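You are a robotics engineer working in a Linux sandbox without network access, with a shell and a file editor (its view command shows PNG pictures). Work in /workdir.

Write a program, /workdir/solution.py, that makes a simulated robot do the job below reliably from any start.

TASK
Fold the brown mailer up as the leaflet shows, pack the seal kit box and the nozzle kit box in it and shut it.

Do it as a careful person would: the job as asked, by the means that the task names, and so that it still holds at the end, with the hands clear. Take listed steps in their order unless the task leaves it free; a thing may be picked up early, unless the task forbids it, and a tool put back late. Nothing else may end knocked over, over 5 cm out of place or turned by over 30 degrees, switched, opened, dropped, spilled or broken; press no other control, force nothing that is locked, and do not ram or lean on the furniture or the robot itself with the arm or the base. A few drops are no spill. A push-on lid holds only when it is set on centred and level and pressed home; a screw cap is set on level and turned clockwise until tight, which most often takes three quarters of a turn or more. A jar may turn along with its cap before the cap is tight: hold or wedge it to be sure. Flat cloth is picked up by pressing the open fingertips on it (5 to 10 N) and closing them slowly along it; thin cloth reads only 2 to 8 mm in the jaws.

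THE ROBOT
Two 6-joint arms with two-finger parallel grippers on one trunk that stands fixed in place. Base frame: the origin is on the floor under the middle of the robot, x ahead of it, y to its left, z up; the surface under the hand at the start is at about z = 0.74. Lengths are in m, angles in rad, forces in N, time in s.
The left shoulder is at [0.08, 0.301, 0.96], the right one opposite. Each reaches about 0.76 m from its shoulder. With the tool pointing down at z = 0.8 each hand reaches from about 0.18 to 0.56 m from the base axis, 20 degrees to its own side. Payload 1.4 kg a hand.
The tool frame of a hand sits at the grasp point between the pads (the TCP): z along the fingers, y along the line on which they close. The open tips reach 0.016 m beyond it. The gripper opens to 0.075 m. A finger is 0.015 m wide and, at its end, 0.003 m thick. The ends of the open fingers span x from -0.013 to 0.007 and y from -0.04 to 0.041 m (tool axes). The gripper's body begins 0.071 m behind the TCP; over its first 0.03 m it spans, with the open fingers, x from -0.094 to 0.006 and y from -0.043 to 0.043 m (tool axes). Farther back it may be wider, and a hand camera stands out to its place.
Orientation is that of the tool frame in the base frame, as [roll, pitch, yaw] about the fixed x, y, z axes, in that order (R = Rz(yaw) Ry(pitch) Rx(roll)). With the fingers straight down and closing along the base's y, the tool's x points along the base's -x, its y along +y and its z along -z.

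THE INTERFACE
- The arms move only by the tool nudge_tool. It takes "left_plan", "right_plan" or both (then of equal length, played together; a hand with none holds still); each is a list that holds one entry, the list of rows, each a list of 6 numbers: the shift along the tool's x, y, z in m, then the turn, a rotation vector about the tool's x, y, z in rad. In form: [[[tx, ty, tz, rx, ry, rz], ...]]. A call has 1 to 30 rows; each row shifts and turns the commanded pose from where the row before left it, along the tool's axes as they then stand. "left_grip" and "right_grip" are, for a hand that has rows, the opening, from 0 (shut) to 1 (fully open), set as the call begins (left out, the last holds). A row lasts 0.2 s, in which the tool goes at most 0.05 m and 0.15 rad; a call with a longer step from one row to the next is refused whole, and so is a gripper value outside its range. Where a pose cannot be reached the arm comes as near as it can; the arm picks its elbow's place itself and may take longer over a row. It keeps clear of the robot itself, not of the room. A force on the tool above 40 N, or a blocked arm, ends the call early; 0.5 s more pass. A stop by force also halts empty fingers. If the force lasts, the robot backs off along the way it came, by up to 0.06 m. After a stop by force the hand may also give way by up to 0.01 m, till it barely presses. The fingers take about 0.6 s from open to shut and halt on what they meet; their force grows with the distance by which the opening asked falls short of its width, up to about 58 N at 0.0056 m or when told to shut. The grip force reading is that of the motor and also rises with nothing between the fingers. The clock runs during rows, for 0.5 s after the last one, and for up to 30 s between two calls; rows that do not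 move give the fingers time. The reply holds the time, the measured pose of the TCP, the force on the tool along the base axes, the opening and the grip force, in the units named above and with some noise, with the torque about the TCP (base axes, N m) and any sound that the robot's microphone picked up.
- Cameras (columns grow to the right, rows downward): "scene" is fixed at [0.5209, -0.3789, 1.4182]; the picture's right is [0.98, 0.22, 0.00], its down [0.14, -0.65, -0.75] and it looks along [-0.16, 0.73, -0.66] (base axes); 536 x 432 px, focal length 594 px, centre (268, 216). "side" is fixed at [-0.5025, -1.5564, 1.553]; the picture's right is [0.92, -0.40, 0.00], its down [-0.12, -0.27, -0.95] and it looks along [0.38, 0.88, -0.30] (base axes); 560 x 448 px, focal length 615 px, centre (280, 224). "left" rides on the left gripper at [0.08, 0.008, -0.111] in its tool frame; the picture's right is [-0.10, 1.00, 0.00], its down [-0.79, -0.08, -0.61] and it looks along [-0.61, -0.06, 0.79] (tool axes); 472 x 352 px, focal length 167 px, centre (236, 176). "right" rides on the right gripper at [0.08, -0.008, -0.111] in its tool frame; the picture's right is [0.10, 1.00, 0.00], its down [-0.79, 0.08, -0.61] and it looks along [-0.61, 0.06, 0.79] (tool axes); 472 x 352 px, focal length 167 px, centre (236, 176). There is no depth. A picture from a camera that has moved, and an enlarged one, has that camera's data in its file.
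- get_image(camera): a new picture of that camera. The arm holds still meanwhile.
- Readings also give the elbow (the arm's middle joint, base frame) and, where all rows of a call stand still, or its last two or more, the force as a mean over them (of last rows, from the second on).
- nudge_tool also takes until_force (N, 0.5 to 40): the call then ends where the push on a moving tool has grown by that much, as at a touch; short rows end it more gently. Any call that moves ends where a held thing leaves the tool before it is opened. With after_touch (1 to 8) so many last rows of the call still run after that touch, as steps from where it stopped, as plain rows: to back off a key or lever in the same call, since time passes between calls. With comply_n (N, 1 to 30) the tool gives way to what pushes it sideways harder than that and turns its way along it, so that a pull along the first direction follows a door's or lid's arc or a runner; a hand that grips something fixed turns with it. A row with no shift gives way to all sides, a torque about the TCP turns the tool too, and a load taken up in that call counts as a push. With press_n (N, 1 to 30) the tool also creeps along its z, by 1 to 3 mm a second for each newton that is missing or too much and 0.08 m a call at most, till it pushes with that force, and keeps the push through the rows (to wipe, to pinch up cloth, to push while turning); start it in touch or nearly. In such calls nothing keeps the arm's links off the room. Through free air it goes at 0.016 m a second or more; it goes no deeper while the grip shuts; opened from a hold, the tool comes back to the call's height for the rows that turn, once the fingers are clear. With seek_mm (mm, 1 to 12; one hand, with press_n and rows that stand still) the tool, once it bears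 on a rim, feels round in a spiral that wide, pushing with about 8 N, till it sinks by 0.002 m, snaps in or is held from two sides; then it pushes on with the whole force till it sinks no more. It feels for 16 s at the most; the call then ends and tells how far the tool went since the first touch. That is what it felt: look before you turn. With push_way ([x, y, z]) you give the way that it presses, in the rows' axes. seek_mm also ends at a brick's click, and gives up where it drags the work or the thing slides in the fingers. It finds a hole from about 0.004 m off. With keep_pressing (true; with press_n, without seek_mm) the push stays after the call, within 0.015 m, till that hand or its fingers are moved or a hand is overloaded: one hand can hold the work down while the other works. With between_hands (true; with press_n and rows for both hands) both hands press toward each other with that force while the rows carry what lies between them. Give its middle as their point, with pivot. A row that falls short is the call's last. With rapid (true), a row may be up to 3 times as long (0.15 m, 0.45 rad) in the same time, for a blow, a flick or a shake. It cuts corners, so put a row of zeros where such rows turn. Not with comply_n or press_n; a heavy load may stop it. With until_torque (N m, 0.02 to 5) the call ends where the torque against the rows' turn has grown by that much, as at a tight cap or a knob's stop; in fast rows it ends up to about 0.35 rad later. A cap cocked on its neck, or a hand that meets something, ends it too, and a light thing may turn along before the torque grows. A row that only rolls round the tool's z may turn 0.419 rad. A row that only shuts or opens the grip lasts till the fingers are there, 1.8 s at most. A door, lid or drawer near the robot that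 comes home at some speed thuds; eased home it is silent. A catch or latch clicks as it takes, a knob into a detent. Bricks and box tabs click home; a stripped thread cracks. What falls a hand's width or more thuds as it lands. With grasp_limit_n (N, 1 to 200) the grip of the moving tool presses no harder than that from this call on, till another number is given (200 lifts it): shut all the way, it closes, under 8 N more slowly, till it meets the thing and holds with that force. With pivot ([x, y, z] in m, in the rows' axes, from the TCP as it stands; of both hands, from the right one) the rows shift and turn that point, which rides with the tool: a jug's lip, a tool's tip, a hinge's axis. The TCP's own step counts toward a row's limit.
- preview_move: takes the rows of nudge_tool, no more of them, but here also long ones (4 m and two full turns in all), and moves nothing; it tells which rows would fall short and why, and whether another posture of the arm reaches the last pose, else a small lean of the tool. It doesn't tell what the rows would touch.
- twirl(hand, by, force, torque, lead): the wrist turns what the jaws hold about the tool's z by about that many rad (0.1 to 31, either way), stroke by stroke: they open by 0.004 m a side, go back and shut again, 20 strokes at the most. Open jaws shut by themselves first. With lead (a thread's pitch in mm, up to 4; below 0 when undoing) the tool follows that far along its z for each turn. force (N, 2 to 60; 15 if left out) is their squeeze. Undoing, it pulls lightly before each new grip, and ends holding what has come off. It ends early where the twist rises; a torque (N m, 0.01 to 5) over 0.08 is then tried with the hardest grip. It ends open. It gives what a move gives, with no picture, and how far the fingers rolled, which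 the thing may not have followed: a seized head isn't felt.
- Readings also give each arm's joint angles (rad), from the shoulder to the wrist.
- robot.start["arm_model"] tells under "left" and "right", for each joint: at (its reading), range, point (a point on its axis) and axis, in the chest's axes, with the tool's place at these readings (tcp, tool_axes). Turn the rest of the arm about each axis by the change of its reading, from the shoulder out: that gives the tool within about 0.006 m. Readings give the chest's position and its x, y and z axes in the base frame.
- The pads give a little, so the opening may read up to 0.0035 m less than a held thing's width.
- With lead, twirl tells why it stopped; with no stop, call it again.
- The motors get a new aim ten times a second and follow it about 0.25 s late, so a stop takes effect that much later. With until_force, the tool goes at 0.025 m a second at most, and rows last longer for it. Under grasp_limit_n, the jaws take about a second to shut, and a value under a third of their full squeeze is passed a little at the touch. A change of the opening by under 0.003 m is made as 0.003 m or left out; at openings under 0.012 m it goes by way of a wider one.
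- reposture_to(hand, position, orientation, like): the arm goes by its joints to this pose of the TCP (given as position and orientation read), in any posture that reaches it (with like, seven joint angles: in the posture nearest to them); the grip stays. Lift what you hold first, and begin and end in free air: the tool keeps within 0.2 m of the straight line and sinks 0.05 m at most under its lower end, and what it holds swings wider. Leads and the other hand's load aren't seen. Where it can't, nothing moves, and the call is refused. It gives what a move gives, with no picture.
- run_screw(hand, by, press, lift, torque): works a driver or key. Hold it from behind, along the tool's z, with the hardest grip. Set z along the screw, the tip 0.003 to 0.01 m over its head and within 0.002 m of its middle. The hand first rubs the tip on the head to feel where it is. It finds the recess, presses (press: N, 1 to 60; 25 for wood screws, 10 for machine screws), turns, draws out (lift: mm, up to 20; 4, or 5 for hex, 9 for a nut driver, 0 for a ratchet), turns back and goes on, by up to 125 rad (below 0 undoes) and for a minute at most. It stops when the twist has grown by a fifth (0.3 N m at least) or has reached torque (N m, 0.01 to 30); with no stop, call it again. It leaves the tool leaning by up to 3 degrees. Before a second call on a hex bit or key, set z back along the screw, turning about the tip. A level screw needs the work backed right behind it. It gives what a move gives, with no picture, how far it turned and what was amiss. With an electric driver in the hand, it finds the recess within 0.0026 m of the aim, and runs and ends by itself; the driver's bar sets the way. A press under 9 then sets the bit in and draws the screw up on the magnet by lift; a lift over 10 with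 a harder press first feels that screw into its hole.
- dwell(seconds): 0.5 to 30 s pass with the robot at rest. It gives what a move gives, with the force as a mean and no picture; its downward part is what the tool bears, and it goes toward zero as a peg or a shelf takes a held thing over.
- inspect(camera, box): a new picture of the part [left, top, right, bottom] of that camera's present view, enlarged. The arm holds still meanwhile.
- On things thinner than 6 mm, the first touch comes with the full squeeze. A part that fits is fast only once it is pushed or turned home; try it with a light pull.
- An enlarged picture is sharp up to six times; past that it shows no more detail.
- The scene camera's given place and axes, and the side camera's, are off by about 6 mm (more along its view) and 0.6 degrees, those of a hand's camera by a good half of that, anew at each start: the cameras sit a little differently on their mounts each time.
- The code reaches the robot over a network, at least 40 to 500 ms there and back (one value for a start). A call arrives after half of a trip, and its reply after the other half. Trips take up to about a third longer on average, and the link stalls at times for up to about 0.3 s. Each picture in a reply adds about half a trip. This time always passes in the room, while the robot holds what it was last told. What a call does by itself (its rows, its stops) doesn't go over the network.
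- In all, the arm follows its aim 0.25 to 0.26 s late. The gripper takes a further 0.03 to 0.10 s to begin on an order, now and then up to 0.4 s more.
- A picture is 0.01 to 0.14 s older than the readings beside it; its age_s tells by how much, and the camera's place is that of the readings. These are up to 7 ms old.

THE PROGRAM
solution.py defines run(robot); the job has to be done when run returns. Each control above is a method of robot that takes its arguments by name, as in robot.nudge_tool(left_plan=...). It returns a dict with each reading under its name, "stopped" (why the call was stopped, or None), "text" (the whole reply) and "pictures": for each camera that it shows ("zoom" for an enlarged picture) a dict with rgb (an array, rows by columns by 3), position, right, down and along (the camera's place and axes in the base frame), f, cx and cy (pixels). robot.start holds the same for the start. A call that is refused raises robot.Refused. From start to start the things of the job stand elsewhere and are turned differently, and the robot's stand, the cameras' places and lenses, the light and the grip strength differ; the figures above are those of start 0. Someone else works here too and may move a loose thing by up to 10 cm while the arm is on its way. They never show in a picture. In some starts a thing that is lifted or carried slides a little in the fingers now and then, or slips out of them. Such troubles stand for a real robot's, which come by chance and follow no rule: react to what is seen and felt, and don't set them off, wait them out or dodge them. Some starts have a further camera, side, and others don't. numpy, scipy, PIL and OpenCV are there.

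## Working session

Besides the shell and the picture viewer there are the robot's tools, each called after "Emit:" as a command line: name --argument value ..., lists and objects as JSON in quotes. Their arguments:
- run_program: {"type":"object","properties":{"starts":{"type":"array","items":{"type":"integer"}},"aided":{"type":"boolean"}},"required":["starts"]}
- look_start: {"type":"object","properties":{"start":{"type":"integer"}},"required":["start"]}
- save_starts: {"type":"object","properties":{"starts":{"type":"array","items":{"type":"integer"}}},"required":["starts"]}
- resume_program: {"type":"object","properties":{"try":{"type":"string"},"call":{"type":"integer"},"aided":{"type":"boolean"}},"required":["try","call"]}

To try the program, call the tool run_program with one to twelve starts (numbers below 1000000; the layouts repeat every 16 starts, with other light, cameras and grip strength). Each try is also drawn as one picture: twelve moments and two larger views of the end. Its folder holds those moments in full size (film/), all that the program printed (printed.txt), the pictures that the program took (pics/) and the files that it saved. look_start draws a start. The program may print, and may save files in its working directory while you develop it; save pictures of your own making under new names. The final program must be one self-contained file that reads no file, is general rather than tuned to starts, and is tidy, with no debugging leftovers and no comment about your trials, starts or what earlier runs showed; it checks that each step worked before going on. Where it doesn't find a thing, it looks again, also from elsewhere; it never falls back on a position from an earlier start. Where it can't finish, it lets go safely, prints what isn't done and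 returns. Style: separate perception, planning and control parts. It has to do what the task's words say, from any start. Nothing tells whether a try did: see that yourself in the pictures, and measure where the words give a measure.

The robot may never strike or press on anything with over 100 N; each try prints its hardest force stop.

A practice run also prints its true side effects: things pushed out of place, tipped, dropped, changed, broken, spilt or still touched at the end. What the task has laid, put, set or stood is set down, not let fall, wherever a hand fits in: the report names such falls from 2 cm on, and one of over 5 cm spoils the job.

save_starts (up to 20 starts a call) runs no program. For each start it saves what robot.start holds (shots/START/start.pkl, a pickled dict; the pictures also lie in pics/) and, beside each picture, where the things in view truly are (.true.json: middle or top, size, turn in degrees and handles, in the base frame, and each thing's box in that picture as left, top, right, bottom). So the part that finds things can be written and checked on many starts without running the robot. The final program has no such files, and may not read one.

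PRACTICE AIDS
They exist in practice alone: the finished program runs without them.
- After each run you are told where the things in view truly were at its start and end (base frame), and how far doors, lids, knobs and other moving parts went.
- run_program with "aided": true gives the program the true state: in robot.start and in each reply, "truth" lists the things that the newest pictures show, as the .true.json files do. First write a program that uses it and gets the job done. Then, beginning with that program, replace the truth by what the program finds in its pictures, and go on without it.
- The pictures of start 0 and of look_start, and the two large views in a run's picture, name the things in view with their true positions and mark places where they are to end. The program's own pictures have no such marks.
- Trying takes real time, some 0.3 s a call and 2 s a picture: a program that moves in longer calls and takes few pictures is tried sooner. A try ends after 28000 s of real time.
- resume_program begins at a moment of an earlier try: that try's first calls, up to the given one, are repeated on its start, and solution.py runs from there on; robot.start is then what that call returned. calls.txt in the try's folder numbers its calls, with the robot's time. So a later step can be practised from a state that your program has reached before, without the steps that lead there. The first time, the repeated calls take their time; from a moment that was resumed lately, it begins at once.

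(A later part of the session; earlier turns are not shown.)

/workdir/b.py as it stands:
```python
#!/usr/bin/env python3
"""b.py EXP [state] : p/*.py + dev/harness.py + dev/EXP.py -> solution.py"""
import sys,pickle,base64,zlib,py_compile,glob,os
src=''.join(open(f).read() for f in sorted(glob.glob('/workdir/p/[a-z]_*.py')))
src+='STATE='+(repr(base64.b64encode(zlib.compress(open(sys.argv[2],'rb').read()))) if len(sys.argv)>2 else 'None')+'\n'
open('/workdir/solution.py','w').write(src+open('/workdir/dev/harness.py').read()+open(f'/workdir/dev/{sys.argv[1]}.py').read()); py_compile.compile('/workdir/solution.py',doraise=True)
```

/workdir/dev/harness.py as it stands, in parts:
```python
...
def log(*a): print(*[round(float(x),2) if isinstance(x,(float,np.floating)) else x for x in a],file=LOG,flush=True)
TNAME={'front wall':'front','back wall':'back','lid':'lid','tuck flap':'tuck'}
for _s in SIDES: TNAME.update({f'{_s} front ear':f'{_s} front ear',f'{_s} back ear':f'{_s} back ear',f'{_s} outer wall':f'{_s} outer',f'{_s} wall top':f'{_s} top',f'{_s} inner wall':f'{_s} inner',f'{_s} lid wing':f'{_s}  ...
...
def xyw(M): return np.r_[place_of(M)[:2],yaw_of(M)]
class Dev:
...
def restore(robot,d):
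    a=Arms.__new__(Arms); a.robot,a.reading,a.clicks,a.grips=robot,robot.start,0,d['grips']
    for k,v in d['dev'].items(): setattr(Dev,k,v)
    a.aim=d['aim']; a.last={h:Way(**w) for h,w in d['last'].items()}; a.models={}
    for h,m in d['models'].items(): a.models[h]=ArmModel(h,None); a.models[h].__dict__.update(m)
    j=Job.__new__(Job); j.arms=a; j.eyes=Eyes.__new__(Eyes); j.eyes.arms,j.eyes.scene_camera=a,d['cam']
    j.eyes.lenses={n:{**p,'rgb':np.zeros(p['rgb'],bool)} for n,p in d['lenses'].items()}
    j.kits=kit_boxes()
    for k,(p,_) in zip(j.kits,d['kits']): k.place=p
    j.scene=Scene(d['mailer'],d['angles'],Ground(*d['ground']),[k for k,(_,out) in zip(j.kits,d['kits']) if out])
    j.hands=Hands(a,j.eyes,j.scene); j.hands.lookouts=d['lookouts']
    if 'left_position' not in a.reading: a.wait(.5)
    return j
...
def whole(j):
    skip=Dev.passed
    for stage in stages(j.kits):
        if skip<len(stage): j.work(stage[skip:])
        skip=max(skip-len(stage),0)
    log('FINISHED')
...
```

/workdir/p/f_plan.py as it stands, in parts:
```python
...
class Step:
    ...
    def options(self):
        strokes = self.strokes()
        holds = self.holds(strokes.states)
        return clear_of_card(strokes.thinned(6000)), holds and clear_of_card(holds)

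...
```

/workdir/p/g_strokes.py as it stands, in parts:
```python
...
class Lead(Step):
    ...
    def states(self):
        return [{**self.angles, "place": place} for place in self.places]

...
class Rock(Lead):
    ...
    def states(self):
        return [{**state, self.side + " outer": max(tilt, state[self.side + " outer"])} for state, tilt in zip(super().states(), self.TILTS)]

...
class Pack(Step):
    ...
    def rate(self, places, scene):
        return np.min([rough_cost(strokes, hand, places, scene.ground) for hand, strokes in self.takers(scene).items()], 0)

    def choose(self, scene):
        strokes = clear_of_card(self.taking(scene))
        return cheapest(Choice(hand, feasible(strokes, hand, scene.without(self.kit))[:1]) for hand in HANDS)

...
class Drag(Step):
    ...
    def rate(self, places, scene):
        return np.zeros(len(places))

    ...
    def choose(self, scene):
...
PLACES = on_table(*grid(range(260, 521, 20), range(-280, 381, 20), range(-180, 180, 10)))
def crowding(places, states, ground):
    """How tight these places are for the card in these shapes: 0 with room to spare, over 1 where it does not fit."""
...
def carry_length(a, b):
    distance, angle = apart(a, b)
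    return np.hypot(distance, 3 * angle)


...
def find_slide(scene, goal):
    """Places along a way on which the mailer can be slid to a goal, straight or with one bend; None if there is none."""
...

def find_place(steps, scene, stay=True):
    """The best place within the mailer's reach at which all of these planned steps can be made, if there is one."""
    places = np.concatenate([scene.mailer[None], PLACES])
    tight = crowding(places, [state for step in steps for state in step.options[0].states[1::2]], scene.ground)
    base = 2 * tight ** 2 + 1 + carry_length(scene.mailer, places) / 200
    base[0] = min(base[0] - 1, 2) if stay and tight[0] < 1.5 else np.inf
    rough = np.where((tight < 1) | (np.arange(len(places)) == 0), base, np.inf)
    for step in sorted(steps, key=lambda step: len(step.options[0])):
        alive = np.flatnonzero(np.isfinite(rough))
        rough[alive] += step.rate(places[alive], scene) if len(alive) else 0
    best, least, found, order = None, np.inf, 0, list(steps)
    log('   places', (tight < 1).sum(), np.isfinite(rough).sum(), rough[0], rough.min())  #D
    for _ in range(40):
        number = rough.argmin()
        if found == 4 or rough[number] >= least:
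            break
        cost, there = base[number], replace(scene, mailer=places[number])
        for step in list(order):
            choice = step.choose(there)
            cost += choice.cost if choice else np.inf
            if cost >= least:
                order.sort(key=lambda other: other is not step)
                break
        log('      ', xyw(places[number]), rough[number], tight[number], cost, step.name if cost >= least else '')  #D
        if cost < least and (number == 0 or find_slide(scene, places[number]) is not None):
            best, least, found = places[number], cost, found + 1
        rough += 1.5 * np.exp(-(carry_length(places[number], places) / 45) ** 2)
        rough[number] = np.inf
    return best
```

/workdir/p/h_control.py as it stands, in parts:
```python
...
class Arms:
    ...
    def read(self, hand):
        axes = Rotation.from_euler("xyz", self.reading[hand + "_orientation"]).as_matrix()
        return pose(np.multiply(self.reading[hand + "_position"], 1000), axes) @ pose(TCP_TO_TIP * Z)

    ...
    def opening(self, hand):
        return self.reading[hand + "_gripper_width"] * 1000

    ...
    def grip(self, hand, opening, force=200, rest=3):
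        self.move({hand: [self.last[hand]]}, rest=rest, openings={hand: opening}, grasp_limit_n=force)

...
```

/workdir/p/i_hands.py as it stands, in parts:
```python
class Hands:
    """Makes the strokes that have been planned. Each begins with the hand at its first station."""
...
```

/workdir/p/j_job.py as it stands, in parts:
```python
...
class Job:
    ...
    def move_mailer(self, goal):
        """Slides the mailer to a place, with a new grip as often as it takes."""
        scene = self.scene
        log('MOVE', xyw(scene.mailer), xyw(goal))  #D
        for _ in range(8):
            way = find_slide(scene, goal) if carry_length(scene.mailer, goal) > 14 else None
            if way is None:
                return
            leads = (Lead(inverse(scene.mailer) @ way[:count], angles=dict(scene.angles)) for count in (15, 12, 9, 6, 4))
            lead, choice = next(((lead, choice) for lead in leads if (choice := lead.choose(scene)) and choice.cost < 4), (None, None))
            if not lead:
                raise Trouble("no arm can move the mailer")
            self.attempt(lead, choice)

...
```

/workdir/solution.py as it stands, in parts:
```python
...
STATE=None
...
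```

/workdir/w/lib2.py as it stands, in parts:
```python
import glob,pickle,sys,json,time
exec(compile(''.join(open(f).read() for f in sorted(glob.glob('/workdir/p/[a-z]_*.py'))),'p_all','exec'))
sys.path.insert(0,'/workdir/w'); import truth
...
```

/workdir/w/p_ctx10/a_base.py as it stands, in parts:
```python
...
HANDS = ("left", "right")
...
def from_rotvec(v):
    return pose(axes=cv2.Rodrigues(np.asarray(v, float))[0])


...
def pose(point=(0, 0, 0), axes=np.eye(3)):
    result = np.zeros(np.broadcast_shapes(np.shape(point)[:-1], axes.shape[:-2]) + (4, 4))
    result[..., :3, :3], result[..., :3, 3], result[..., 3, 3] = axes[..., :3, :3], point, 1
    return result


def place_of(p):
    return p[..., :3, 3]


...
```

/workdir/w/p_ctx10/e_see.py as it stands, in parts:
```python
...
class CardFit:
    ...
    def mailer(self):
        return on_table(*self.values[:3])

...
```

```bash
cd /workdir && for d in runs/067_*; do echo "$d $(tr '\n' ';' < $d/log.txt | sed -E 's/ +/ /g; s/ kit box//g')"; done
cat > dry.py <<'E'
#!/usr/bin/env python3
"""dry.py STATE [stop]: kinematic dry run of the whole job from a saved state; the card does what is planned"""
import sys,pickle,os,glob
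st=os.path.abspath(sys.argv[1]); out='/tmp/dry_'+st.split('/')[-2]; os.makedirs(out,exist_ok=True); os.chdir(out)
exec(compile(''.join(open(f).read() for f in sorted(glob.glob('/workdir/p/[a-z]_*.py')))+open('/workdir/dev/harness.py').read(),'all','exec'))
d=pickle.load(open(st,'rb'))
class Fake:
    class Refused(Exception): pass
    def __init__(s):
        s.c={h:d['aim'][h]@pose(-16*Z) for h in HANDS}; s.w={h:w/1000 for h,w in d['w'].items()}; s.start=s.rep()
    def rep(s):
        r={'stopped':None,'text':'time'}
        for h in HANDS: r.update({h+'_position':place_of(s.c[h])/1000,h+'_orientation':Rotation.from_matrix(s.c[h][:3,:3]).as_euler('xyz'),h+'_gripper_width':s.w[h]})
        return r
    def nudge_tool(s,**k):
        for h in HANDS:
            if h+'_grip' in k:
                s.w[h]=k[h+'_grip']*.075
                if k[h+'_grip']==0: s.w[h]=.045 if k.get('grasp_limit_n')==20 else .002 if k.get('grasp_limit_n')==40 or 'back wall' in Dev.step else 0
                if abs(s.w[h]-.048)<1e-6: s.w[h]=.06
            for row in k.get(h+'_plan',[[]])[0]: s.c[h]=s.c[h]@pose(np.array(row[:3])*1000,from_rotvec(row[3:]))
        return s.rep()
    def __getattr__(s,n): return lambda **k: s.rep()
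give=lambda *a:np.zeros(6)
def pinch(self,hand,what,force=40): self.arms.grip(hand,3)
Hands.pinch=pinch
Job.check=lambda *a:None
Dev.dry=True
j=restore(Fake(),d); Dev.stop=int(sys.argv[2]) if len(sys.argv)>2 else 99
try: whole(j)
except Stop: pass
except Trouble as e: log('ABORT',e)
except Exception: log('ABORT',traceback.format_exc()[-1200:])
log('calls',Dev.n,'took',time.time()-Dev.t0)
print(''.join(l for l in open('log.txt') if 'saved' not in l))
E
chmod +x dry.py; timeout 550 ./dry.py runs/067_start24/00.st
```

```text
runs/067_start16 residuals [0.8 1.1 2.9 1. 0.6 0.8 1.2 1.4 1.1];residuals [0.8 0.8 0.7 1. 1.3 1. 0.6 0.7 0.6];scene 304 [3.2 0.1];seal 0.56 0.0 [ 466.2 -526.2 90. ];nozzle 0.77 0.99 [235.7 27.8 36. ];survey took 64.31 sim 92.8;moved [-0.1 -0.2 0.1];frame [-7.2 1.2 0.5];seal error [-1060.5 -386.4] 7.48;nozzle error [ 1.4 -0.8] 0.48; saved 00 call 40;took 64.38;
runs/067_start17  sight left False 224 0.72;residuals [0.6 0.5 1.2 0.6 0.7 0.9 0.6];residuals [1.4 2.2 1. 1.2 0.9 1.8 1.1 1.6 1.4];scene 304 [11.6 0.6];seal 0.32 0.91 [717.7 74.8 23. ];nozzle 0.49 0.99 [ 320.8 -297.3 127. ];survey took 56.25 sim 74.8;moved [ 0.2 0.2 -0.1];frame [7. 7.5 1.2];seal error [1. 0.6] -0.2;nozzle error [-0.5 0.1] -1.2; saved 00 call 42;took 56.3;
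runs/067_start18 residuals [0.7 4.3 2.1 1.4 1.9 1.3 0.8 1.3 0.9];residuals [1.8 1.6 1.5 1.4 1.5 2.5 3.2 1.5 1.5];scene 253 [3. 0.2];seal 0.58 0.99 [418.4 422.3 141. ];nozzle 0.72 0.99 [375.2 -80.3 4.5];survey took 63.12 sim 88.6;moved [-0. -0. -0.];frame [1.8 6.5 2.1];seal error [-0.4 1.4] -0.1;nozzle error [-1.3 0.1] -0.6; saved 00 call 42;took 63.18;
runs/067_start19 residuals [0.6 1.6 0.8 0.8 0.8 1. 1.2 0.9 0.8];residuals [0.9 1.7 1.8 1.3 1.8 1.6 0.8 1.3 1. ];scene 306 [8.3 0.4];seal 0.5 0.93 [673.9 36.9 173.5];nozzle 0.74 0.98 [ 222.8 -328.7 -3.5];survey took 62.71 sim 90.0;moved [-0.1 0. 0. ];frame [-10.5 -3.9 -0.6];seal error [1.8 1.4] 0.07;nozzle error [-0.5 -0.7] 0.07; saved 00 call 42;took 62.8;
runs/067_start20 residuals [0.8 1.2 0.8 0.7 0.6 1. 1. 1. 0.7];residuals [1.2 0.8 1. 0.9 0.9 1.2 1.1 1. ];scene 309 [9.7 0.5];seal 0.56 0.0 [ 478.8 -654.8 90. ];nozzle 0.82 0.99 [482.4 47.2 129.5];survey took 55.75 sim 76.4;moved [ 0.3 0.2 -0.3];frame [-5.6 3.9 1.1];seal error [ 75.7 1225.4] -89.11;nozzle error [-1.3 -0.5] 0.39; saved 00 call 43;took 55.87;
runs/067_start22 residuals [0.7 1. 1.3 2.3 0.5 1.7 1.2 0.8 1.4];residuals [0.9 0.6 0.9 0.7 1.3 1.1 0.5 1.2 1.2];scene 305 [5.3 0.3];seal 0.54 0.97 [ 732.1 -104.8 169. ];nozzle 0.74 0.99 [ 365.2 -465.3 63. ];survey took 57.93 sim 81.0;moved [ 0.1 0.1 -0.1];frame [ 3.8 -9.4 -0.9];seal error [1.3 0.3] -0.08;nozzle error [1.2 1. ] -0.08; saved 00 call 42;took 58.04;
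runs/067_start23 residuals [1.1 1.5 1.7 1.6 0.9 1.2 1.3 1.3 1.2];residuals [0.9 0.6 1.1 1.2 1.1 0.5 0.8 1.9 1. ];scene 299 [5.7 0.3];seal 0.45 0.62 [557.3 123.7 61. ];nozzle 0.73 0.87 [ 240.4 -258.6 155. ];survey took 62.62 sim 91.7;moved [ 0.1 0.3 -0.1];frame [-7. 12.7 1.8];seal error [ 1.7 -0.6] 0.16;nozzle error [0.1 1. ] 0.16; saved 00 call 40;took 62.72;
runs/067_start24 residuals [1.1 0.8 1.7 1.3 1.5 0.5 1.1 1.3 1.2];residuals [1. 1. 1.1 0.7 1.5 1.3 0.6 0.5 1.1];scene 304 [4.1 0.2];seal 0.53 0.97 [740.4 32.3 70. ];nozzle 0.75 0.98 [ 366.8 -311.6 104.5];survey took 56.76 sim 73.8;moved [ 0.3 0. -0.1];frame [10. 4.5 0.1];seal error [ 1.2 -1.1] -0.1;nozzle error [-0.9 0.6] -0.6; saved 00 call 41;took 56.82;
STEP raising the front flap right 0.1 {'spot': 60.0, 'flip': -1.0, 'pitch': 10.0}
   places 501 347 4.36 2.56
       [ 380.  -20. -130.] 2.56 0.0 4.55 
       [ 340.   20. -140.] 3.02 0.11 5.38 creasing the front wall
       [ 340.  -20. -120.] 3.38 0.0 4.45 
       [ 420.    0. -140.] 3.5 0.25 4.73 raising the back wall
       [ 360.   40. -130.] 3.99 0.11 5.29 creasing the back wall
       [ 420.   60. -140.] 4.16 0.0 7.17 raising the back wall
       [ 360.  -60. -120.] 4.18 0.33 4.32 
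       [ 400.    0. -160.] 4.24 0.33 inf raising the back wall
MOVE [ 422.   -56.5 -128.2] [ 360.  -60. -120.]
STEP moving the mailer left 0.1 {'x': -28.0, 'flip': -1.0, 'pitch': 0.0}
STEP raising the tuck flap right 0.2 {'spot': 35.0, 'flip': 1.0, 'pitch': 15.0}
STEP raising the back wall right 1.0 {'x': 0.0, 'flip': 1.0, 'pitch': -15.0, 'lean': 0.0}
STEP creasing the front wall right 0.2 {'spot': array([  60., -104.]), 'follow': 0.0}
STEP creasing the back wall right 1.4 {'spot': array([ 60., 104.]), 'follow': 0.0}
   places 1812 127 inf 7.11
       [460. -20. -90.] 7.11 0.0 13.7 
       [ 400.    0. -100.] 7.66 0.39 13.36 
       [480.  40. -90.] 7.91 0.33 13.6 rolling in the right side wall
       [ 440.    0. -110.] 8.26 0.0 14.4 rolling in the left side wall
       [460. -60. -90.] 8.38 0.33 inf rolling in the right side wall
       [ 520.  -20. -100.] 8.49 0.0 13.55 raising the right side wall
       [ 460.   60. -110.] 8.62 0.11 13.53 folding the right front ear
       [400. -40. -80.] 8.92 0.92 inf rolling in the right side wall
       [520.  40. -90.] 9.52 0.0 13.6 folding the left front ear
       [ 480.  -20. -110.] 9.68 0.18 14.78 folding the left back ear
       [ 380.    0. -100.] 9.72 0.69 inf rolling in the right side wall
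       [440.   0. -80.] 9.86 0.69 13.41 raising the left side wall
       [ 500.  -60. -100.] 10.05 0.29 inf rolling in the right side wall
       [ 500.   80. -100.] 10.17 0.2 14.64 folding the right back ear
       [ 420.   40. -110.] 10.25 0.2 inf rolling in the right side wall
       [520.   0. -90.] 10.62 0.0 inf rolling in the right side wall
       [440.  20. -90.] 10.94 0.52 14.74 rolling in the left side wall
       [ 460.   80. -110.] 11.02 0.39 13.92 folding the left front ear
       [380. -20. -90.] 11.19 0.92 inf rolling in the right side wall
       [ 480.   20. -110.] 11.37 0.0 14.09 folding the right front ear
       [ 520.  100. -100.] 11.48 0.2 14.33 folding the left back ear
       [480. -40. -90.] 11.55 0.0 inf rolling in the right side wall
       [ 420.  -20. -110.] 11.6 0.67 inf rolling in the right side wall
       [420. -40. -80.] 11.75 0.46 inf rolling in the right side wall
       [460.  60. -90.] 12.15 0.88 13.61 folding the right back ear
       [ 520.  -40. -100.] 12.19 0.0 13.71 raising the left side wall
       [ 520.   20. -100.] 12.67 0.0 13.78 raising the right side wall
       [ 460.  100. -110.] 13.02 0.69 13.96 folding the left front ear
       [ 460.  -20. -110.] 13.07 0.33 14.58 rolling in the left side wall
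       [520. 100. -90.] 13.08 0.69 inf raising the right side wall
       [ 400.   20. -100.] 13.26 0.69 13.77 folding the right front ear
MOVE [ 360.  -60. -120.] [ 400.    0. -100.]
STEP moving the mailer left 0.1 {'x': 28.0, 'flip': -1.0, 'pitch': 0.0}
STEP folding the left back ear left 1.6 {'spot': array([-122.,   63.]), 'follow': 0.2}
STEP folding the right back ear right 1.9 {'spot': array([122.,  63.]), 'follow': 0.2}
STEP folding the right front ear right 1.1 {'spot': array([122., -70.]), 'follow': 0.0}
STEP folding the left front ear left 1.2 {'spot': array([-122.,  -63.]), 'follow': 0.0}
STEP raising the left side wall left 0.1 {'x': 28.0, 'flip': -1.0, 'pitch': 0.0}
STEP raising the right side wall right 0.1 {'x': 28.0, 'flip': 1.0, 'pitch': 0.0}
STEP standing the back wall upright left 0.3 {'x': -119.0, 'flip': -1.0, 'pitch': -45.0}
STEP rolling in the left side wall left 2.1 {'y': -18.0, 'flip': -1.0, 'pitch': -20.0}
STEP locking the left side wall left 0.2 {'at': array([-6. ,  1.9,  0. ])}
STEP rolling in the right side wall right 3.4 {'y': -9.0, 'flip': 1.0, 'pitch': -25.0}
STEP locking the right side wall right 0.1 {'at': array([2.6, 2.3, 0. ])}
   places 5820 5820 0.0 0.0
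       [ 400.   -0. -100.] 0.0 0.0 4.79 
       [ 400.  -80. -100.] 1.46 0.0 4.52 
       [ 440.   60. -110.] 1.46 0.0 4.8 drawing the seal kit box nearer
       [460.   0. -80.] 1.47 0.0 6.49 drawing the seal kit box nearer
       [ 340.  -20. -120.] 1.48 0.0 7.5 drawing the seal kit box nearer
       [360. -20. -80.] 1.5 0.0 4.59 drawing the seal kit box nearer
       [ 460.  -20. -120.] 1.51 0.0 6.78 drawing the seal kit box nearer
       [ 380.   40. -130.] 1.63 0.0 4.83 drawing the seal kit box nearer
       [480. -80. -90.] 1.67 0.0 5.31 drawing the seal kit box nearer
       [460.  80. -80.] 1.67 0.0 6.4 drawing the seal kit box nearer
       [ 300.  -80. -100.] 1.68 0.0 4.66 drawing the seal kit box nearer
       [ 400.  -80. -130.] 1.69 0.0 4.61 drawing the seal kit box nearer
       [ 520.   20. -100.] 1.69 0.0 inf drawing the seal kit box nearer
       [400.  20. -60.] 1.7 0.0 6.77 drawing the seal kit box nearer
       [ 400. -100.  -70.] 1.72 0.0 4.75 drawing the seal kit box nearer
       [ 480.   40. -140.] 1.8 0.0 5.16 drawing the seal kit box nearer
       [ 500. -100. -120.] 1.82 0.0 4.89 drawing the seal kit box nearer
       [300. -80. -70.] 1.85 0.0 4.62 drawing the seal kit box nearer
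       [ 500.  120. -110.] 1.85 0.0 5.2 drawing the seal kit box nearer
       [ 400.  -20. -150.] 1.85 0.0 5.16 drawing the seal kit box nearer
       [480. -60. -60.] 1.86 0.0 5.4 drawing the seal kit box nearer
       [ 320. -100. -130.] 1.89 0.0 4.62 drawing the seal kit box nearer
       [520.  40. -60.] 1.92 0.0 11.05 drawing the seal kit box nearer
       [ 440. -140. -110.] 1.93 0.0 4.71 drawing the seal kit box nearer
       [360. -40. -50.] 1.94 0.0 4.89 drawing the seal kit box nearer
       [ 420.  100. -140.] 1.94 0.11 5.12 drawing the seal kit box nearer
       [ 480.  -60. -150.] 1.97 0.0 5.12 drawing the seal kit box nearer
       [ 300.  -20. -140.] 1.97 0.11 4.82 drawing the seal kit box nearer
       [ 460. -160.  -80.] 1.99 0.0 4.74 drawing the seal kit box nearer
       [440.  80. -50.] 2.01 0.11 5.47 drawing the seal kit box nearer
       [520. 120. -80.] 2.05 0.0 7.27 drawing the seal kit box nearer
       [ 340. -120.  -90.] 2.06 0.0 4.65 drawing the seal kit box nearer
       [440. -20. -40.] 2.08 0.0 5.05 drawing the seal kit box nearer
       [ 380. -140. -150.] 2.09 0.0 4.87 drawing the seal kit box nearer
       [ 520.  -20. -130.] 2.09 0.0 11.13 drawing the seal kit box nearer
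       [ 520.  120. -140.] 2.1 0.0 5.38 drawing the seal kit box nearer
       [ 420.   40. -170.] 2.12 0.0 5.71 drawing the seal kit box nearer
       [ 420. -120.  -40.] 2.13 0.0 4.93 drawing the seal kit box nearer
       [ 520. -160. -100.] 2.13 0.0 4.97 drawing the seal kit box nearer
       [ 480. -160. -140.] 2.14 0.0 4.92 drawing the seal kit box nearer
MOVE [ 400.   -0. -100.] [ 400.  -80. -100.]
STEP moving the mailer right 0.1 {'x': -28.0, 'flip': 1.0, 'pitch': 0.0}
STEP drawing the seal kit box nearer left 3.1 {'at': array([-2.7, -2.3,  0. ])}
   places 4589 4464 1.15 1.15
       [ 400.  -80. -100.] 1.15 0.0 inf packing the seal kit box
       [ 400.    0. -100.] 2.41 0.0 inf packing the seal kit box
       [ 340.  -80. -120.] 2.42 0.0 8.59 
       [320. -60. -90.] 2.45 0.0 4.57 
       [ 420.  -40. -130.] 2.49 0.0 inf packing the seal kit box
       [380. -40. -70.] 2.53 0.0 3.9 
       [ 340.    0. -120.] 2.69 0.11 inf packing the seal kit box
       [ 280. -120. -100.] 2.71 0.0 inf packing the seal kit box
       [ 460.  -20. -110.] 2.72 0.0 inf packing the seal kit box
       [ 360. -120.  -80.] 2.76 0.0 inf packing the seal kit box
       [ 360. -100. -150.] 2.77 0.0 6.55 packing the seal kit box
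       [300. -80. -60.] 2.81 0.0 3.71 
MOVE [ 400.  -80. -100.] [300. -80. -60.]
STEP moving the mailer left 0.1 {'x': -28.0, 'flip': -1.0, 'pitch': 0.0}
STEP packing the seal kit box left 1.9 {}
   places 5809 5809 0.27 0.27
       [300. -80. -60.] 0.27 0.0 1.03 
MOVE [300. -80. -60.] [300. -80. -60.]
STEP packing the nozzle kit box right 1.0 {}
   places 7352 3935 0.31 0.31
       [300. -80. -60.] 0.31 0.0 inf folding the right wing
       [ 340. -120.  -40.] 1.59 0.0 9.09 
       [340. -40. -30.] 1.7 0.0 inf folding the right wing
       [ 300. -180.  -50.] 1.72 0.0 inf folding the right wing
       [ 340. -120.  -80.] 1.77 0.0 3.49 
       [ 420. -100.  -40.] 1.86 0.0 4.05 folding the right wing
       [380. -60. -70.] 1.87 0.0 3.89 folding the left wing
       [ 300. -120.  -20.] 1.89 0.0 inf folding the left wing
       [ 260. -120.  -80.] 1.93 0.04 inf folding the right wing
       [ 380. -200.  -50.] 1.93 0.0 3.99 folding the right wing
       [ 280. -200.  -70.] 2.05 0.0 inf folding the right wing
       [ 340. -200.  -20.] 2.06 0.0 inf folding the right wing
       [320. -60. -90.] 2.1 0.0 3.44 
       [320. -60.   0.] 2.12 0.13 inf folding the right wing
       [ 360. -200.  -90.] 2.15 0.0 4.06 folding the right wing
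       [ 420. -120.  -80.] 2.17 0.0 4.04 folding the left wing
       [360.   0. -50.] 2.2 0.11 4.46 folding the right wing
       [ 380. -120.  -20.] 2.2 0.0 inf folding the right wing
       [ 320.  -20. -120.] 2.28 0.11 4.4 folding the right wing
       [300. -60. -40.] 2.29 0.11 inf folding the right wing
       [ 300. -160. -100.] 2.32 0.0 3.73 folding the left wing
       [ 300. -240.  -50.] 2.32 0.0 inf folding the right wing
       [ 340. -140.    0.] 2.38 0.0 inf folding the right wing
       [ 440. -160.  -50.] 2.38 0.0 4.63 folding the right wing
       [ 400.   40. -110.] 2.41 0.0 4.07 folding the right wing
       [380.   0. -30.] 2.44 0.0 5.37 folding the right wing
       [440. -20. -60.] 2.46 0.0 4.23 folding the right wing
       [ 380. -120. -100.] 2.47 0.0 4.01 folding the left wing
       [ 440. -220.  -70.] 2.47 0.0 5.54 folding the right wing
       [ 400. -200.  -30.] 2.49 0.0 4.73 folding the right wing
       [ 300.  -80. -140.] 2.53 0.0 4.52 folding the right wing
       [400.  20. -80.] 2.56 0.0 4.05 folding the right wing
       [ 440. -180. -100.] 2.57 0.0 4.47 folding the right wing
       [ 320. -240.  -80.] 2.58 0.0 4.12 folding the right wing
       [ 360. -140.  -60.] 2.59 0.0 3.99 folding the right wing
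       [ 420.  -40. -120.] 2.62 0.0 3.77 folding the right wing
       [ 380.   20. -150.] 2.63 0.0 6.29 folding the right wing
       [ 420. -260.  -50.] 2.64 0.0 4.92 folding the right wing
       [ 340. -220. -120.] 2.65 0.0 3.62 folding the right wing
       [480. -40. -90.] 2.65 0.0 4.38 folding the right wing
MOVE [300. -80. -60.] [320. -60. -90.]
STEP moving the mailer left 0.1 {'x': -28.0, 'flip': -1.0, 'pitch': 0.0}
STEP folding the left wing left 0.6 {'spot': array([-119.,  156.]), 'follow': 0.0}
STEP folding the right wing right 1.3 {'spot': array([119., 156.]), 'follow': 0.0}
   places 7602 5854 0.0 0.0
       [320. -60. -90.] 0.0 0.0 0.0 
MOVE [320. -60. -90.] [320. -60. -90.]
STEP shutting the lid right 0.0 {'x': 0.0, 'flip': -1.0, 'pitch': 0.0}
FINISHED
calls 500 took 173.84
```

```bash
cd /workdir && python3 - <<'E'
def sub(f,a,b,n=1):
    s=open(f).read(); assert a in s,(f,a); open(f,'w').write(s.replace(a,b) if n==0 else s.replace(a,b,n))
f='p/g_strokes.py'
s=open(f).read(); a=s.index('def find_place')
s=s[:a]+'''def find_place(steps, scene, stay=True):
    """The best place within the mailer's reach at which all of these planned steps can be made, if there is one."""
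    places = np.concatenate([scene.mailer[None], PLACES])
    tight = crowding(places, [state for step in steps for state in step.options[0].states[1::2]], scene.ground)
    base = np.where(tight < 1, 2 * tight ** 2 + 1.5 + carry_length(scene.mailer, places) / 200, np.inf)
    base[0] = min(2 * tight[0] ** 2, 2) if stay and tight[0] < 1.5 else np.inf
    rough = base.copy()
    for step in sorted(steps, key=lambda step: len(step.options[0])):
        alive = np.flatnonzero(np.isfinite(rough))
        rough[alive] += step.rate(places[alive], scene) if len(alive) else 0
    best, least, bar, order, shunned = None, np.inf, np.inf, list(steps), np.zeros(len(places))
    for count in range(60):
        number = (rough + shunned).argmin()
        if rough[number] + shunned[number] >= bar or count > 20 and best is not None:
            break
        cost, there = base[number], replace(scene, mailer=places[number])
        for step in list(order):
            choice = step.choose(there)
            cost += choice.cost if choice else np.inf
            if cost >= least:
                order.sort(key=lambda other: other is not step)
                break
        if cost < least and (number == 0 or find_slide(scene, places[number]) is not None):
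            best, least, bar = places[number], cost, (cost + rough[number]) / 2
        shunned += np.exp(-(carry_length(places[number], places) / 45) ** 2)
        shunned[number] = np.inf
    log('   places', (tight < 1).sum(), np.isfinite(rough).sum(), 'tried', count, 'rough', rough.min(), 'best', least, order[0].name)  #D
    return best


'''
open(f,'w').write(s)
sub('p/j_job.py',"        log('MOVE', xyw(scene.mailer), xyw(goal))  #D","        if goal is not scene.mailer: log('MOVE', xyw(scene.mailer), xyw(goal))  #D")
E
cat > dev/all.py <<'E'
def main(j):
    Dev.watch=('drawing','packing'); whole(j)
E
cat > lg.sh <<'E'
#!/bin/bash
# lg.sh RUNDIR [width]: the log, one line a step
grep -v "saved\|residuals" $1/log.txt | awk '/^ /{printf " |%s",$0; next}{printf "\n%s",$0}' | sed -E "s/ +/ /g; s/array\(//g; s/['\{\}\)]//g; s/\[ /[/g; s/ \]/]/g; s/\.([] ,])/\1/g" | cut -c1-${2:-420}; echo
E
./b.py all
```

```text
(no output)
```

Emit:
run_program --starts '[24,25,17,22]' --aided true

```text
start 24: the program ran to its end; ended at 421 s after 190 calls; force stops 0; side effects: none; picture: runs/068_start24/film.png
truly, at the start (base frame, m): brown mailer middle [0.412, -0.061, 0.741], turned -128.0 degrees; seal kit box middle [0.732, 0.028, 0.75], turned -110.0 degrees; brown mailer inside top [0.415, -0.063, 0.743], turned -128.0 degrees; nozzle kit box middle [0.356, -0.317, 0.75], turned -75.0 degrees; brown mailer right back ear middle [0.409, -0.196, 0.741], turned to 0.0 degrees (shut 90.0, open 0.0); brown mailer right inner wall middle [0.295, -0.209, 0.741], turned to -0.0 degrees (shut 90.0, open 0.0); brown mailer right wall top middle [0.316, -0.182, 0.741], turned to -0.0 degrees (shut 90.0, open 0.0); brown mailer right outer wall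 middle [0.338, -0.155, 0.741], turned to -0.0 degrees (shut 90.0, open 0.0); brown mailer right lid wing middle [0.479, -0.241, 0.741], turned to 0.0 degrees (shut 90.0, open 0.0); inlet valve middle [0.26, -0.377, 0.753], turned -110.0 degrees; inlet valve middle [0.217, -0.334, 0.753], turned -135.0 degrees; inlet valve middle [0.302, -0.419, 0.753], turned -85.0 degrees; port cap middle [0.176, -0.279, 0.751], turned -135.0 degrees; brown mailer right front ear middle [0.281, -0.095, 0.741], turned to -0.0 degrees (shut 90.0, open 0.0); brown mailer back wall middle [0.477, -0.112, 0.741], turned to -0.0 degrees (shut 90.0, open 0.0); brown mailer lid middle [0.541, -0.163, 0.741], turned to -0.0 degrees (shut 90.0, open 0.0)
truly, at the end (base frame, m): brown mailer middle [0.363, -0.04, 0.742], turned -130.0 degrees; seal kit box middle [0.732, 0.028, 0.75], turned -110.0 degrees; brown mailer inside top [0.366, -0.043, 0.743], turned -130.0 degrees; nozzle kit box middle [0.356, -0.317, 0.75], turned -75.0 degrees; inlet valve middle [0.302, -0.419, 0.753], turned -85.0 degrees; inlet valve middle [0.26, -0.377, 0.753], turned -110.0 degrees; inlet valve middle [0.217, -0.334, 0.753], turned -135.0 degrees; port cap middle [0.132, -0.323, 0.751], turned -135.0 degrees; port cap middle [0.176, -0.279, 0.751], turned -135.0 degrees; leaflet middle [0.375, -0.627, 0.873], turned -135.0 degrees; port cap middle [0.088, -0.367, 0.751], turned -135.0 degrees; brown mailer right lid wing middle [0.352, -0.161, 0.853], turned to 1.5 degrees (shut 90.0, open 0.0); brown mailer right inner wall middle [0.241, -0.185, 0.742], turned to -0.0 degrees (shut 90.0, open 0.0); brown mailer left front ear middle [0.389, 0.078, 0.771], turned to 0.2 degrees (shut 90.0, open 0.0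); brown mailer right back ear middle [0.338, -0.159, 0.771], turned to -1.2 degrees (shut 90.0, open 0.0); brown mailer right wall top middle [0.263, -0.159, 0.742], turned to -0.0 degrees (shut 90.0, open 0.0)
truly, parts that move: brown mailer right back ear turns from 90 (shut) to 0 (open) degrees: 0 at the start, -1.3 to 0.7 on the way, -1.2 at the end; brown mailer right inner wall turns from 90 (shut) to 0 (open) degrees: -0 at the start, -0 to -0 on the way, -0 at the end; brown mailer right wall top turns from 90 (shut) to 0 (open) degrees: -0 at the start, -0 to -0 on the way, -0 at the end; brown mailer right outer wall turns from 90 (shut) to 0 (open) degrees: -0 at the start, -0 to 0.8 on the way, 0.2 at the end; brown mailer right lid wing turns from 90 (shut) to 0 (open) degrees: 0 at the start, 0 to 2.2 on the way, 1.5 at the end; brown mailer right front ear turns from 90 (shut) to 0 (open) degrees: -0 at the start, -11.3 to 0.2 on the way, 0.2 at the end; brown mailer back wall turns from 90 (shut) to 0 (open) degrees: -0 at the start, -0.1 to 138 on the way, 80 at the end; brown mailer lid turns from 90 (shut) to 0 (open) degrees: -0 at the start, -0.1 to 10.6 on the way, 1.4 at the end
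raising the tuck flap: the tuck flap did not come up
raising the back wall: the tuck flap is not in the right hand
raising the back wall: the tuck flap is not in the right hand
raising the back wall: the tuck flap is not in the right hand

start 25: the program ran to its end; ended at 316 s after 149 calls; force stops 0; side effects: none; picture: runs/068_start25/film.png
truly, at the start (base frame, m): brown mailer middle [0.389, -0.088, 0.741], turned -99.0 degrees; seal kit box middle [0.572, 0.161, 0.75], turned -174.0 degrees; brown mailer inside top [0.393, -0.089, 0.743], turned -99.0 degrees; nozzle kit box middle [0.255, -0.316, 0.75], turned -52.0 degrees; brown mailer right front ear middle [0.292, -0.182, 0.741], turned to -0.0 degrees (shut 90.0, open 0.0); brown mailer right outer wall middle [0.371, -0.207, 0.741], turned to -0.0 degrees (shut 90.0, open 0.0); brown mailer right wall top middle [0.365, -0.241, 0.741], turned to -0.0 degrees (shut 90.0, open 0.0); brown mailer front wall middle [0.308, -0.075, 0.741], turned to 0.0 degrees (shut 90.0, open 0.0); brown mailer right inner wall middle [0.36, -0.275, 0.741], turned to -0.0 degrees (shut 90.0, open 0.0); brown mailer right back ear middle [0.453, -0.207, 0.741], turned to 0.0 degrees (shut 90.0, open 0.0); inlet valve middle [0.182, -0.37, 0.753], turned -135.0 degrees; brown mailer back wall middle [0.471, -0.101, 0.741], turned to -0.0 degrees (shut 90.0, open 0.0); inlet valve middle [0.224, -0.412, 0.753], turned -110.0 degrees; brown mailer left front ear middle [0.325, 0.031, 0.741], turned to -0.0 degrees (shut 90.0, open 0.0); brown mailer left outer wall middle [0.408, 0.03, 0.741], turned to -0.0 degrees (shut 90.0, open 0.0); inlet valve middle [0.267, -0.455, 0.753], turned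 -85.0 degrees
truly, at the end (base frame, m): brown mailer middle [0.322, -0.016, 0.742], turned -122.0 degrees; seal kit box middle [0.572, 0.161, 0.75], turned -174.0 degrees; brown mailer inside top [0.325, -0.018, 0.743], turned -122.0 degrees; nozzle kit box middle [0.255, -0.316, 0.75], turned -52.0 degrees; inlet valve middle [0.267, -0.455, 0.753], turned -85.0 degrees; inlet valve middle [0.224, -0.412, 0.753], turned -110.0 degrees; inlet valve middle [0.182, -0.37, 0.753], turned -135.0 degrees; brown mailer right inner wall middle [0.222, -0.177, 0.742], turned to -0.0 degrees (shut 90.0, open 0.0); leaflet middle [0.34, -0.662, 0.873], turned -135.0 degrees; brown mailer right lid wing middle [0.409, -0.188, 0.742], turned to 1.0 degrees (shut 90.0, open 0.0); brown mailer left inner wall middle [0.421, 0.144, 0.742], turned to -0.0 degrees (shut 90.0, open 0.0); brown mailer right back ear middle [0.335, -0.151, 0.742], turned to 0.3 degrees (shut 90.0, open 0.0); brown mailer left front ear middle [0.332, 0.104, 0.771], turned to 0.4 degrees (shut 90.0, open 0.0); brown mailer right wall top middle [0.24, -0.148, 0.742], turned to -0.0 degrees (shut 90.0, open 0.0); brown mailer left wall top middle [0.403, 0.115, 0.742], turned to -0.0 degrees (shut 90.0, open 0.0); brown mailer right outer wall middle [0.259, -0.118, 0.742], turned to 0.1 degrees (shut 90.0, open 0.0)
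truly, parts that move: brown mailer right front ear turns from 90 (shut) to 0 (open) degrees: -0 at the start, -13.3 to 0.4 on the way, 0.4 at the end; brown mailer right outer wall turns from 90 (shut) to 0 (open) degrees: -0 at the start, -0 to 0.9 on the way, 0.1 at the end; brown mailer right wall top turns from 90 (shut) to 0 (open) degrees: -0 at the start, -0 to -0 on the way, -0 at the end; brown mailer front wall turns from 90 (shut) to 0 (open) degrees: 0 at the start, 0 to 141.3 on the way, 83 at the end; brown mailer right inner wall turns from 90 (shut) to 0 (open) degrees: -0 at the start, -0 to -0 on the way, -0 at the end; brown mailer right back ear turns from 90 (shut) to 0 (open) degrees: 0 at the start, 0 to 0.3 on the way, 0.3 at the end; brown mailer back wall turns from 90 (shut) to 0 (open) degrees: -0 at the start, -0.1 to 0.2 on the way, -0 at the end; brown mailer left front ear turns from 90 (shut) to 0 (open) degrees: -0 at the start, -13.3 to 0.4 on the way, 0.4 at the end
raising the tuck flap: the tuck flap did not come up
raising the tuck flap: the tuck flap did not come up
raising the tuck flap: the tuck flap did not come up

start 17: the program ran to its end; ended at 437 s after 201 calls; force stops 0; side effects: none; picture: runs/068_start17/film.png
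truly, at the start (base frame, m): brown mailer middle [0.417, -0.062, 0.741], turned -164.0 degrees; seal kit box middle [0.714, 0.062, 0.75], turned -158.0 degrees; brown mailer inside top [0.419, -0.066, 0.743], turned -164.0 degrees; nozzle kit box middle [0.309, -0.303, 0.75], turned -53.0 degrees; brown mailer right lid wing middle [0.367, -0.248, 0.741], turned to 0.0 degrees (shut 90.0, open 0.0); brown mailer right back ear middle [0.337, -0.171, 0.741], turned to 0.0 degrees (shut 90.0, open 0.0); brown mailer right wall top middle [0.269, -0.106, 0.741], turned to -0.0 degrees (shut 90.0, open 0.0); brown mailer right outer wall middle [0.302, -0.096, 0.741], turned to -0.0 degrees (shut 90.0, open 0.0); inlet valve middle [0.217, -0.334, 0.753], turned -135.0 degrees; port cap middle [0.176, -0.279, 0.751], turned -135.0 degrees; brown mailer right inner wall middle [0.236, -0.115, 0.741], turned to -0.0 degrees (shut 90.0, open 0.0); brown mailer lid middle [0.463, -0.22, 0.741], turned to -0.0 degrees (shut 90.0, open 0.0); brown mailer back wall middle [0.441, -0.142, 0.741], turned to -0.0 degrees (shut 90.0, open 0.0); inlet valve middle [0.26, -0.377, 0.753], turned -110.0 degrees; brown mailer tuck flap middle [0.485, -0.295, 0.741], turned to -0.0 degrees (shut 90.0, open 0.0); inlet valve middle [0.302, -0.419, 0.753], turned -85.0 degrees
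truly, at the end (base frame, m): brown mailer middle [0.362, -0.016, 0.741], turned -128.0 degrees; seal kit box middle [0.714, 0.062, 0.75], turned -158.0 degrees; brown mailer inside top [0.365, -0.018, 0.743], turned -128.0 degrees; nozzle kit box middle [0.309, -0.303, 0.75], turned -53.0 degrees; inlet valve middle [0.302, -0.419, 0.753], turned -85.0 degrees; brown mailer right lid wing middle [0.349, -0.133, 0.854], turned to 1.4 degrees (shut 90.0, open 0.0); inlet valve middle [0.26, -0.377, 0.753], turned -110.0 degrees; inlet valve middle [0.217, -0.334, 0.753], turned -135.0 degrees; leaflet middle [0.375, -0.627, 0.873], turned -135.0 degrees; brown mailer tuck flap middle [0.414, -0.057, 0.931], turned to -0.6 degrees (shut 90.0, open 0.0); brown mailer right back ear middle [0.34, -0.135, 0.771], turned to -1.2 degrees (shut 90.0, open 0.0); brown mailer left front ear middle [0.385, 0.104, 0.771], turned to -0.3 degrees (shut 90.0, open 0.0); port cap middle [0.176, -0.279, 0.751], turned -135.0 degrees; brown mailer lid middle [0.412, -0.055, 0.854], turned to 6.4 degrees (shut 90.0, open 0.0); brown mailer left inner wall middle [0.479, 0.133, 0.742], turned to 0.0 degrees (shut 90.0, open 0.0); brown mailer left wall top middle [0.458, 0.106, 0.742], turned to 1.1 degrees (shut 90.0, open 0.0)
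truly, parts that move: brown mailer right lid wing turns from 90 (shut) to 0 (open) degrees: 0 at the start, 0 to 2.6 on the way, 1.4 at the end; brown mailer right back ear turns from 90 (shut) to 0 (open) degrees: 0 at the start, -1.2 to 0.2 on the way, -1.2 at the end; brown mailer right wall top turns from 90 (shut) to 0 (open) degrees: -0 at the start, -0 to 0.2 on the way, 0.2 at the end; brown mailer right outer wall turns from 90 (shut) to 0 (open) degrees: -0 at the start, -0 to 0.3 on the way, 0 at the end; brown mailer right inner wall turns from 90 (shut) to 0 (open) degrees: -0 at the start, -0 to 0.1 on the way, 0.1 at the end; brown mailer lid turns from 90 (shut) to 0 (open) degrees: -0 at the start, -0.1 to 17.5 on the way, 6.4 at the end; brown mailer back wall turns from 90 (shut) to 0 (open) degrees: -0 at the start, -0.1 to 138.8 on the way, 81.3 at the end; brown mailer tuck flap turns from 90 (shut) to 0 (open) degrees: -0 at the start, -37.6 to 136 on the way, -0.6 at the end
raising the front flap: the front flap did not come up
raising the tuck flap: the tuck flap did not come up
raising the back wall: the tuck flap is not in the right hand
raising the back wall: the tuck flap is not in the right hand
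raising the back wall: the tuck flap is not in the right hand

start 22: the program ran to its end; ended at 656 s after 365 calls; force stops 0; side effects: none; picture: runs/068_start22/film.png
truly, at the start (base frame, m): brown mailer middle [0.46, -0.192, 0.741], turned -107.0 degrees; seal kit box middle [0.728, -0.091, 0.75], turned 170.0 degrees; brown mailer inside top [0.464, -0.193, 0.743], turned -107.0 degrees; nozzle kit box middle [0.366, -0.459, 0.75], turned 64.0 degrees; brown mailer left front ear middle [0.413, -0.066, 0.741], turned to -0.0 degrees (shut 90.0, open 0.0); brown mailer front wall middle [0.381, -0.169, 0.741], turned to 0.0 degrees (shut 90.0, open 0.0); port cap middle [0.211, -0.456, 0.751], turned -135.0 degrees; brown mailer right inner wall middle [0.406, -0.373, 0.741], turned to -0.0 degrees (shut 90.0, open 0.0); inlet valve middle [0.252, -0.511, 0.753], turned -135.0 degrees; brown mailer right front ear middle [0.351, -0.272, 0.741], turned to -0.0 degrees (shut 90.0, open 0.0); brown mailer left outer wall middle [0.495, -0.077, 0.741], turned to -0.0 degrees (shut 90.0, open 0.0); brown mailer right wall top middle [0.415, -0.341, 0.741], turned to -0.0 degrees (shut 90.0, open 0.0); brown mailer left wall top middle [0.505, -0.044, 0.741], turned to -0.0 degrees (shut 90.0, open 0.0); brown mailer right outer wall middle [0.425, -0.307, 0.741], turned to -0.0 degrees (shut 90.0, open 0.0); brown mailer left inner wall middle [0.514, -0.012, 0.741], turned to -0.0 degrees (shut 90.0, open 0.0); port cap middle [0.168, -0.5, 0.751], turned -135.0 degrees
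truly, at the end (base frame, m): brown mailer middle [0.46, -0.192, 0.741], turned -107.0 degrees; seal kit box middle [0.728, -0.091, 0.75], turned 170.0 degrees; brown mailer inside top [0.464, -0.193, 0.743], turned -107.0 degrees; nozzle kit box middle [0.366, -0.459, 0.75], turned 64.0 degrees; inlet valve middle [0.337, -0.596, 0.753], turned -85.0 degrees; inlet valve middle [0.295, -0.554, 0.753], turned -110.0 degrees; brown mailer right inner wall middle [0.406, -0.373, 0.741], turned to -0.0 degrees (shut 90.0, open 0.0); brown mailer right wall top middle [0.415, -0.341, 0.741], turned to -0.0 degrees (shut 90.0, open 0.0); inlet valve middle [0.252, -0.511, 0.753], turned -135.0 degrees; brown mailer right back ear middle [0.507, -0.319, 0.741], turned to 0.0 degrees (shut 90.0, open 0.0); leaflet middle [0.411, -0.804, 0.873], turned -135.0 degrees; brown mailer left inner wall middle [0.514, -0.012, 0.741], turned to -0.0 degrees (shut 90.0, open 0.0); brown mailer right outer wall middle [0.425, -0.307, 0.741], turned to -0.0 degrees (shut 90.0, open 0.0); brown mailer right lid wing middle [0.589, -0.335, 0.741], turned to 0.0 degrees (shut 90.0, open 0.0); brown mailer left wall top middle [0.505, -0.044, 0.741], turned to -0.0 degrees (shut 90.0, open 0.0); port cap middle [0.211, -0.456, 0.751], turned -135.0 degrees
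truly, parts that move: brown mailer left front ear turns from 90 (shut) to 0 (open) degrees: -0 at the start, -0 to -0 on the way, -0 at the end; brown mailer front wall turns from 90 (shut) to 0 (open) degrees: 0 at the start, 0 to 0 on the way, 0 at the end; brown mailer right inner wall turns from 90 (shut) to 0 (open) degrees: -0 at the start, -0 to -0 on the way, -0 at the end; brown mailer right front ear turns from 90 (shut) to 0 (open) degrees: -0 at the start, -0 to -0 on the way, -0 at the end; brown mailer left outer wall turns from 90 (shut) to 0 (open) degrees: -0 at the start, -0 to -0 on the way, -0 at the end; brown mailer right wall top turns from 90 (shut) to 0 (open) degrees: -0 at the start, -0 to -0 on the way, -0 at the end; brown mailer left wall top turns from 90 (shut) to 0 (open) degrees: -0 at the start, -0 to -0 on the way, -0 at the end; brown mailer right outer wall turns from 90 (shut) to 0 (open) degrees: -0 at the start, -0 to -0 on the way, -0 at the end
moving the mailer: the front wall is not in the right hand
moving the mailer: the front wall is not in the right hand
moving the mailer: the front wall is not in the right hand
moving the mailer: the front wall is not in the right hand
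moving the mailer: the front wall is not in the right hand
moving the mailer: the front wall is not in the right hand
moving the mailer: the front wall is not in the right hand
moving the mailer: the front wall is not in the right hand
moving the mailer: the front wall is not in the right hand
moving the mailer: the front wall is not in the right hand
moving the mailer: the front wall is not in the right hand
moving the mailer: the front wall is not in the right hand
moving the mailer: the front wall is not in the right hand
moving the mailer: the front wall is not in the right hand
moving the mailer: the front wall is not in the right hand
moving the mailer: the front wall is not in the right hand
moving the mailer: the front wall is not in the right hand
moving the mailer: the front wall is not in the right hand
moving the mailer: the front wall is not in the right hand
moving the mailer: the front wall is not in the right hand
moving the mailer: the front wall is not in the right hand
moving the mailer: the front wall is not in the right hand
moving the mailer: the front wall is not in the right hand
moving the mailer: the front wall is not in the right hand
moving the mailer: the front wall is not in the right hand
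moving the mailer: the front wall is not in the right hand
moving the mailer: the front wall is not in the right hand
moving the mailer: the front wall is not in the right hand
moving the mailer: the front wall is not in the right hand
moving the mailer: the front wall is not in the right hand
moving the mailer: the front wall is not in the right hand
moving the mailer: the front wall is not in the right hand
```

```bash
cd /workdir; ./lg.sh runs/068_start24 700; for k in 25 17 22; do tail -n 3 runs/068_start$k/log.txt; done
```

```text
scene 304 [4.1 0.2]
seal kit box 0.54 0.97 [740.1 31.4 70.5]
nozzle kit box 0.75 0.98 [366.5 -312.7 104.5]
survey took 52.19 sim 73.2
moved [0.3 0 -0.1]
frame [9.9 3.7 0]
seal kit box error [1.1 -1.5] 0.46
nozzle kit box error [-0.6 0.6] -0.54
STEP raising the front flap right 0.1 spot: 60.0, flip: -1.0, pitch: 10.0 | [47] rest 0 w0 68.4 w 61.4 R err[-1 -2.4 -4.7] w61.4 | [52] rest 14 w0 67.6 w 57.4 R err[-0.1 -1.9 -4.7] w57.4 | [57] rest 33 w0 40.4 w 2.4 R err[0.8 12.9 -21.2] w2.4 | look0 [66] t=101 dM=[-1 0.6 0.5] front=83 | places 517 341 tried 4 rough 3.05 best 4.78 raising the back wall
MOVE [423 -56.9 -127.8] [380 -40 -130]
STEP moving the mailer left 0.1 x: -28.0, flip: 1.0, pitch: 0.0 | [72] part L err[-3.1 8.1 3.1] w2.8 | [73] part L err[-1.7 7.1 2.9] w2.8 | look1 [82] t=145 dM=[-2 5.9 0.6] 
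STEP raising the tuck flap right 0.2 spot: 35.0, flip: 1.0, pitch: 10.0 | [87] rest 0 w0 70.4 w 49.6 R err[0.2 -3.3 -7.3] w49.6 
TROUBLE the tuck flap did not come up | [90] trouble R err[-0 0.2 2.8] w74.6 dM=[0.5 -0.6 0.2] tuck=10 | look2 [96] t=164 dM=[0.7 -0.3 0.2] tuck=10
STEP raising the tuck flap right 0.2 spot: 35.0, flip: 1.0, pitch: 10.0 | [101] rest 10 w0 69.4 w 51.2 R err[2.4 3.9 -4.4] w51.2 | [106] rest 33 w0 58.8 w 45.6 R err[-2.9 4.3 -1.9] w45.6 | ! 107 stopped in row 5 (right hand: the held thing left the tool; the commanded pose is now the measured one | look3 [116] t=201 dM=[2 -11.6 0.1] tuck=84
STEP raising the back wall right 1.3 x: 0.0, flip: 1.0, pitch: -15.0, lean: 0.0 | [126] farthest L err[-4.4 -3 -3.1] w0.0 R err[3.7 8 6] w2.0 | look4 [139] t=255 dM=[-12.8 -60.3 -24.1] tuck=0 rbe=-1
STEP raising the back wall right 4.7 x: 30.0, flip: 1.0, pitch: -30.0, lean: 0.0
TROUBLE the tuck flap is not in the right hand | [148] trouble L err[-3.1 -5.2 -3.5] w0.0 R err[7.5 -1.5 -5.6] w0.0 dM=[-11.1 58.8 23.4] back=80 | look5 [156] t=282 dM=[-11.4 59 23.3] 
STEP raising the back wall right 1.3 x: 0.0, flip: 1.0, pitch: -15.0, lean: 0.0
TROUBLE the tuck flap is not in the right hand | [165] trouble L err[-3.6 -4.5 -3.4] w0.0 R err[1.6 -4.1 -9.4] w0.0 dM=[0.2 -0.3 -0] back=80 | look6 [173] t=309 dM=[-12.9 -58.7 -23.3] 
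STEP raising the back wall right 4.7 x: 30.0, flip: 1.0, pitch: -30.0, lean: 0.0
TROUBLE the tuck flap is not in the right hand | [182] trouble L err[-4.1 -3.6 -3.6] w0.0 R err[6.6 -0.7 -5] w0.0 dM=[-11.1 58.8 23.4] back=80 | look7 [190] t=341 dM=[-11.4 59 23.3] 
ABORT raising the back wall did not work
took 341.32

   look5 [149] t=247 dM=[ 0.1  3.  -0.2] 
ABORT raising the tuck flap did not work
took 246.99
   look8 [201] t=355 dM=[-70.2  10.8 -53. ] 
ABORT raising the back wall did not work
took 355.47
   look31 [365] t=403 dM=[0. 0. 0.] 
ABORT raising the front flap did not work
took 403.49
```

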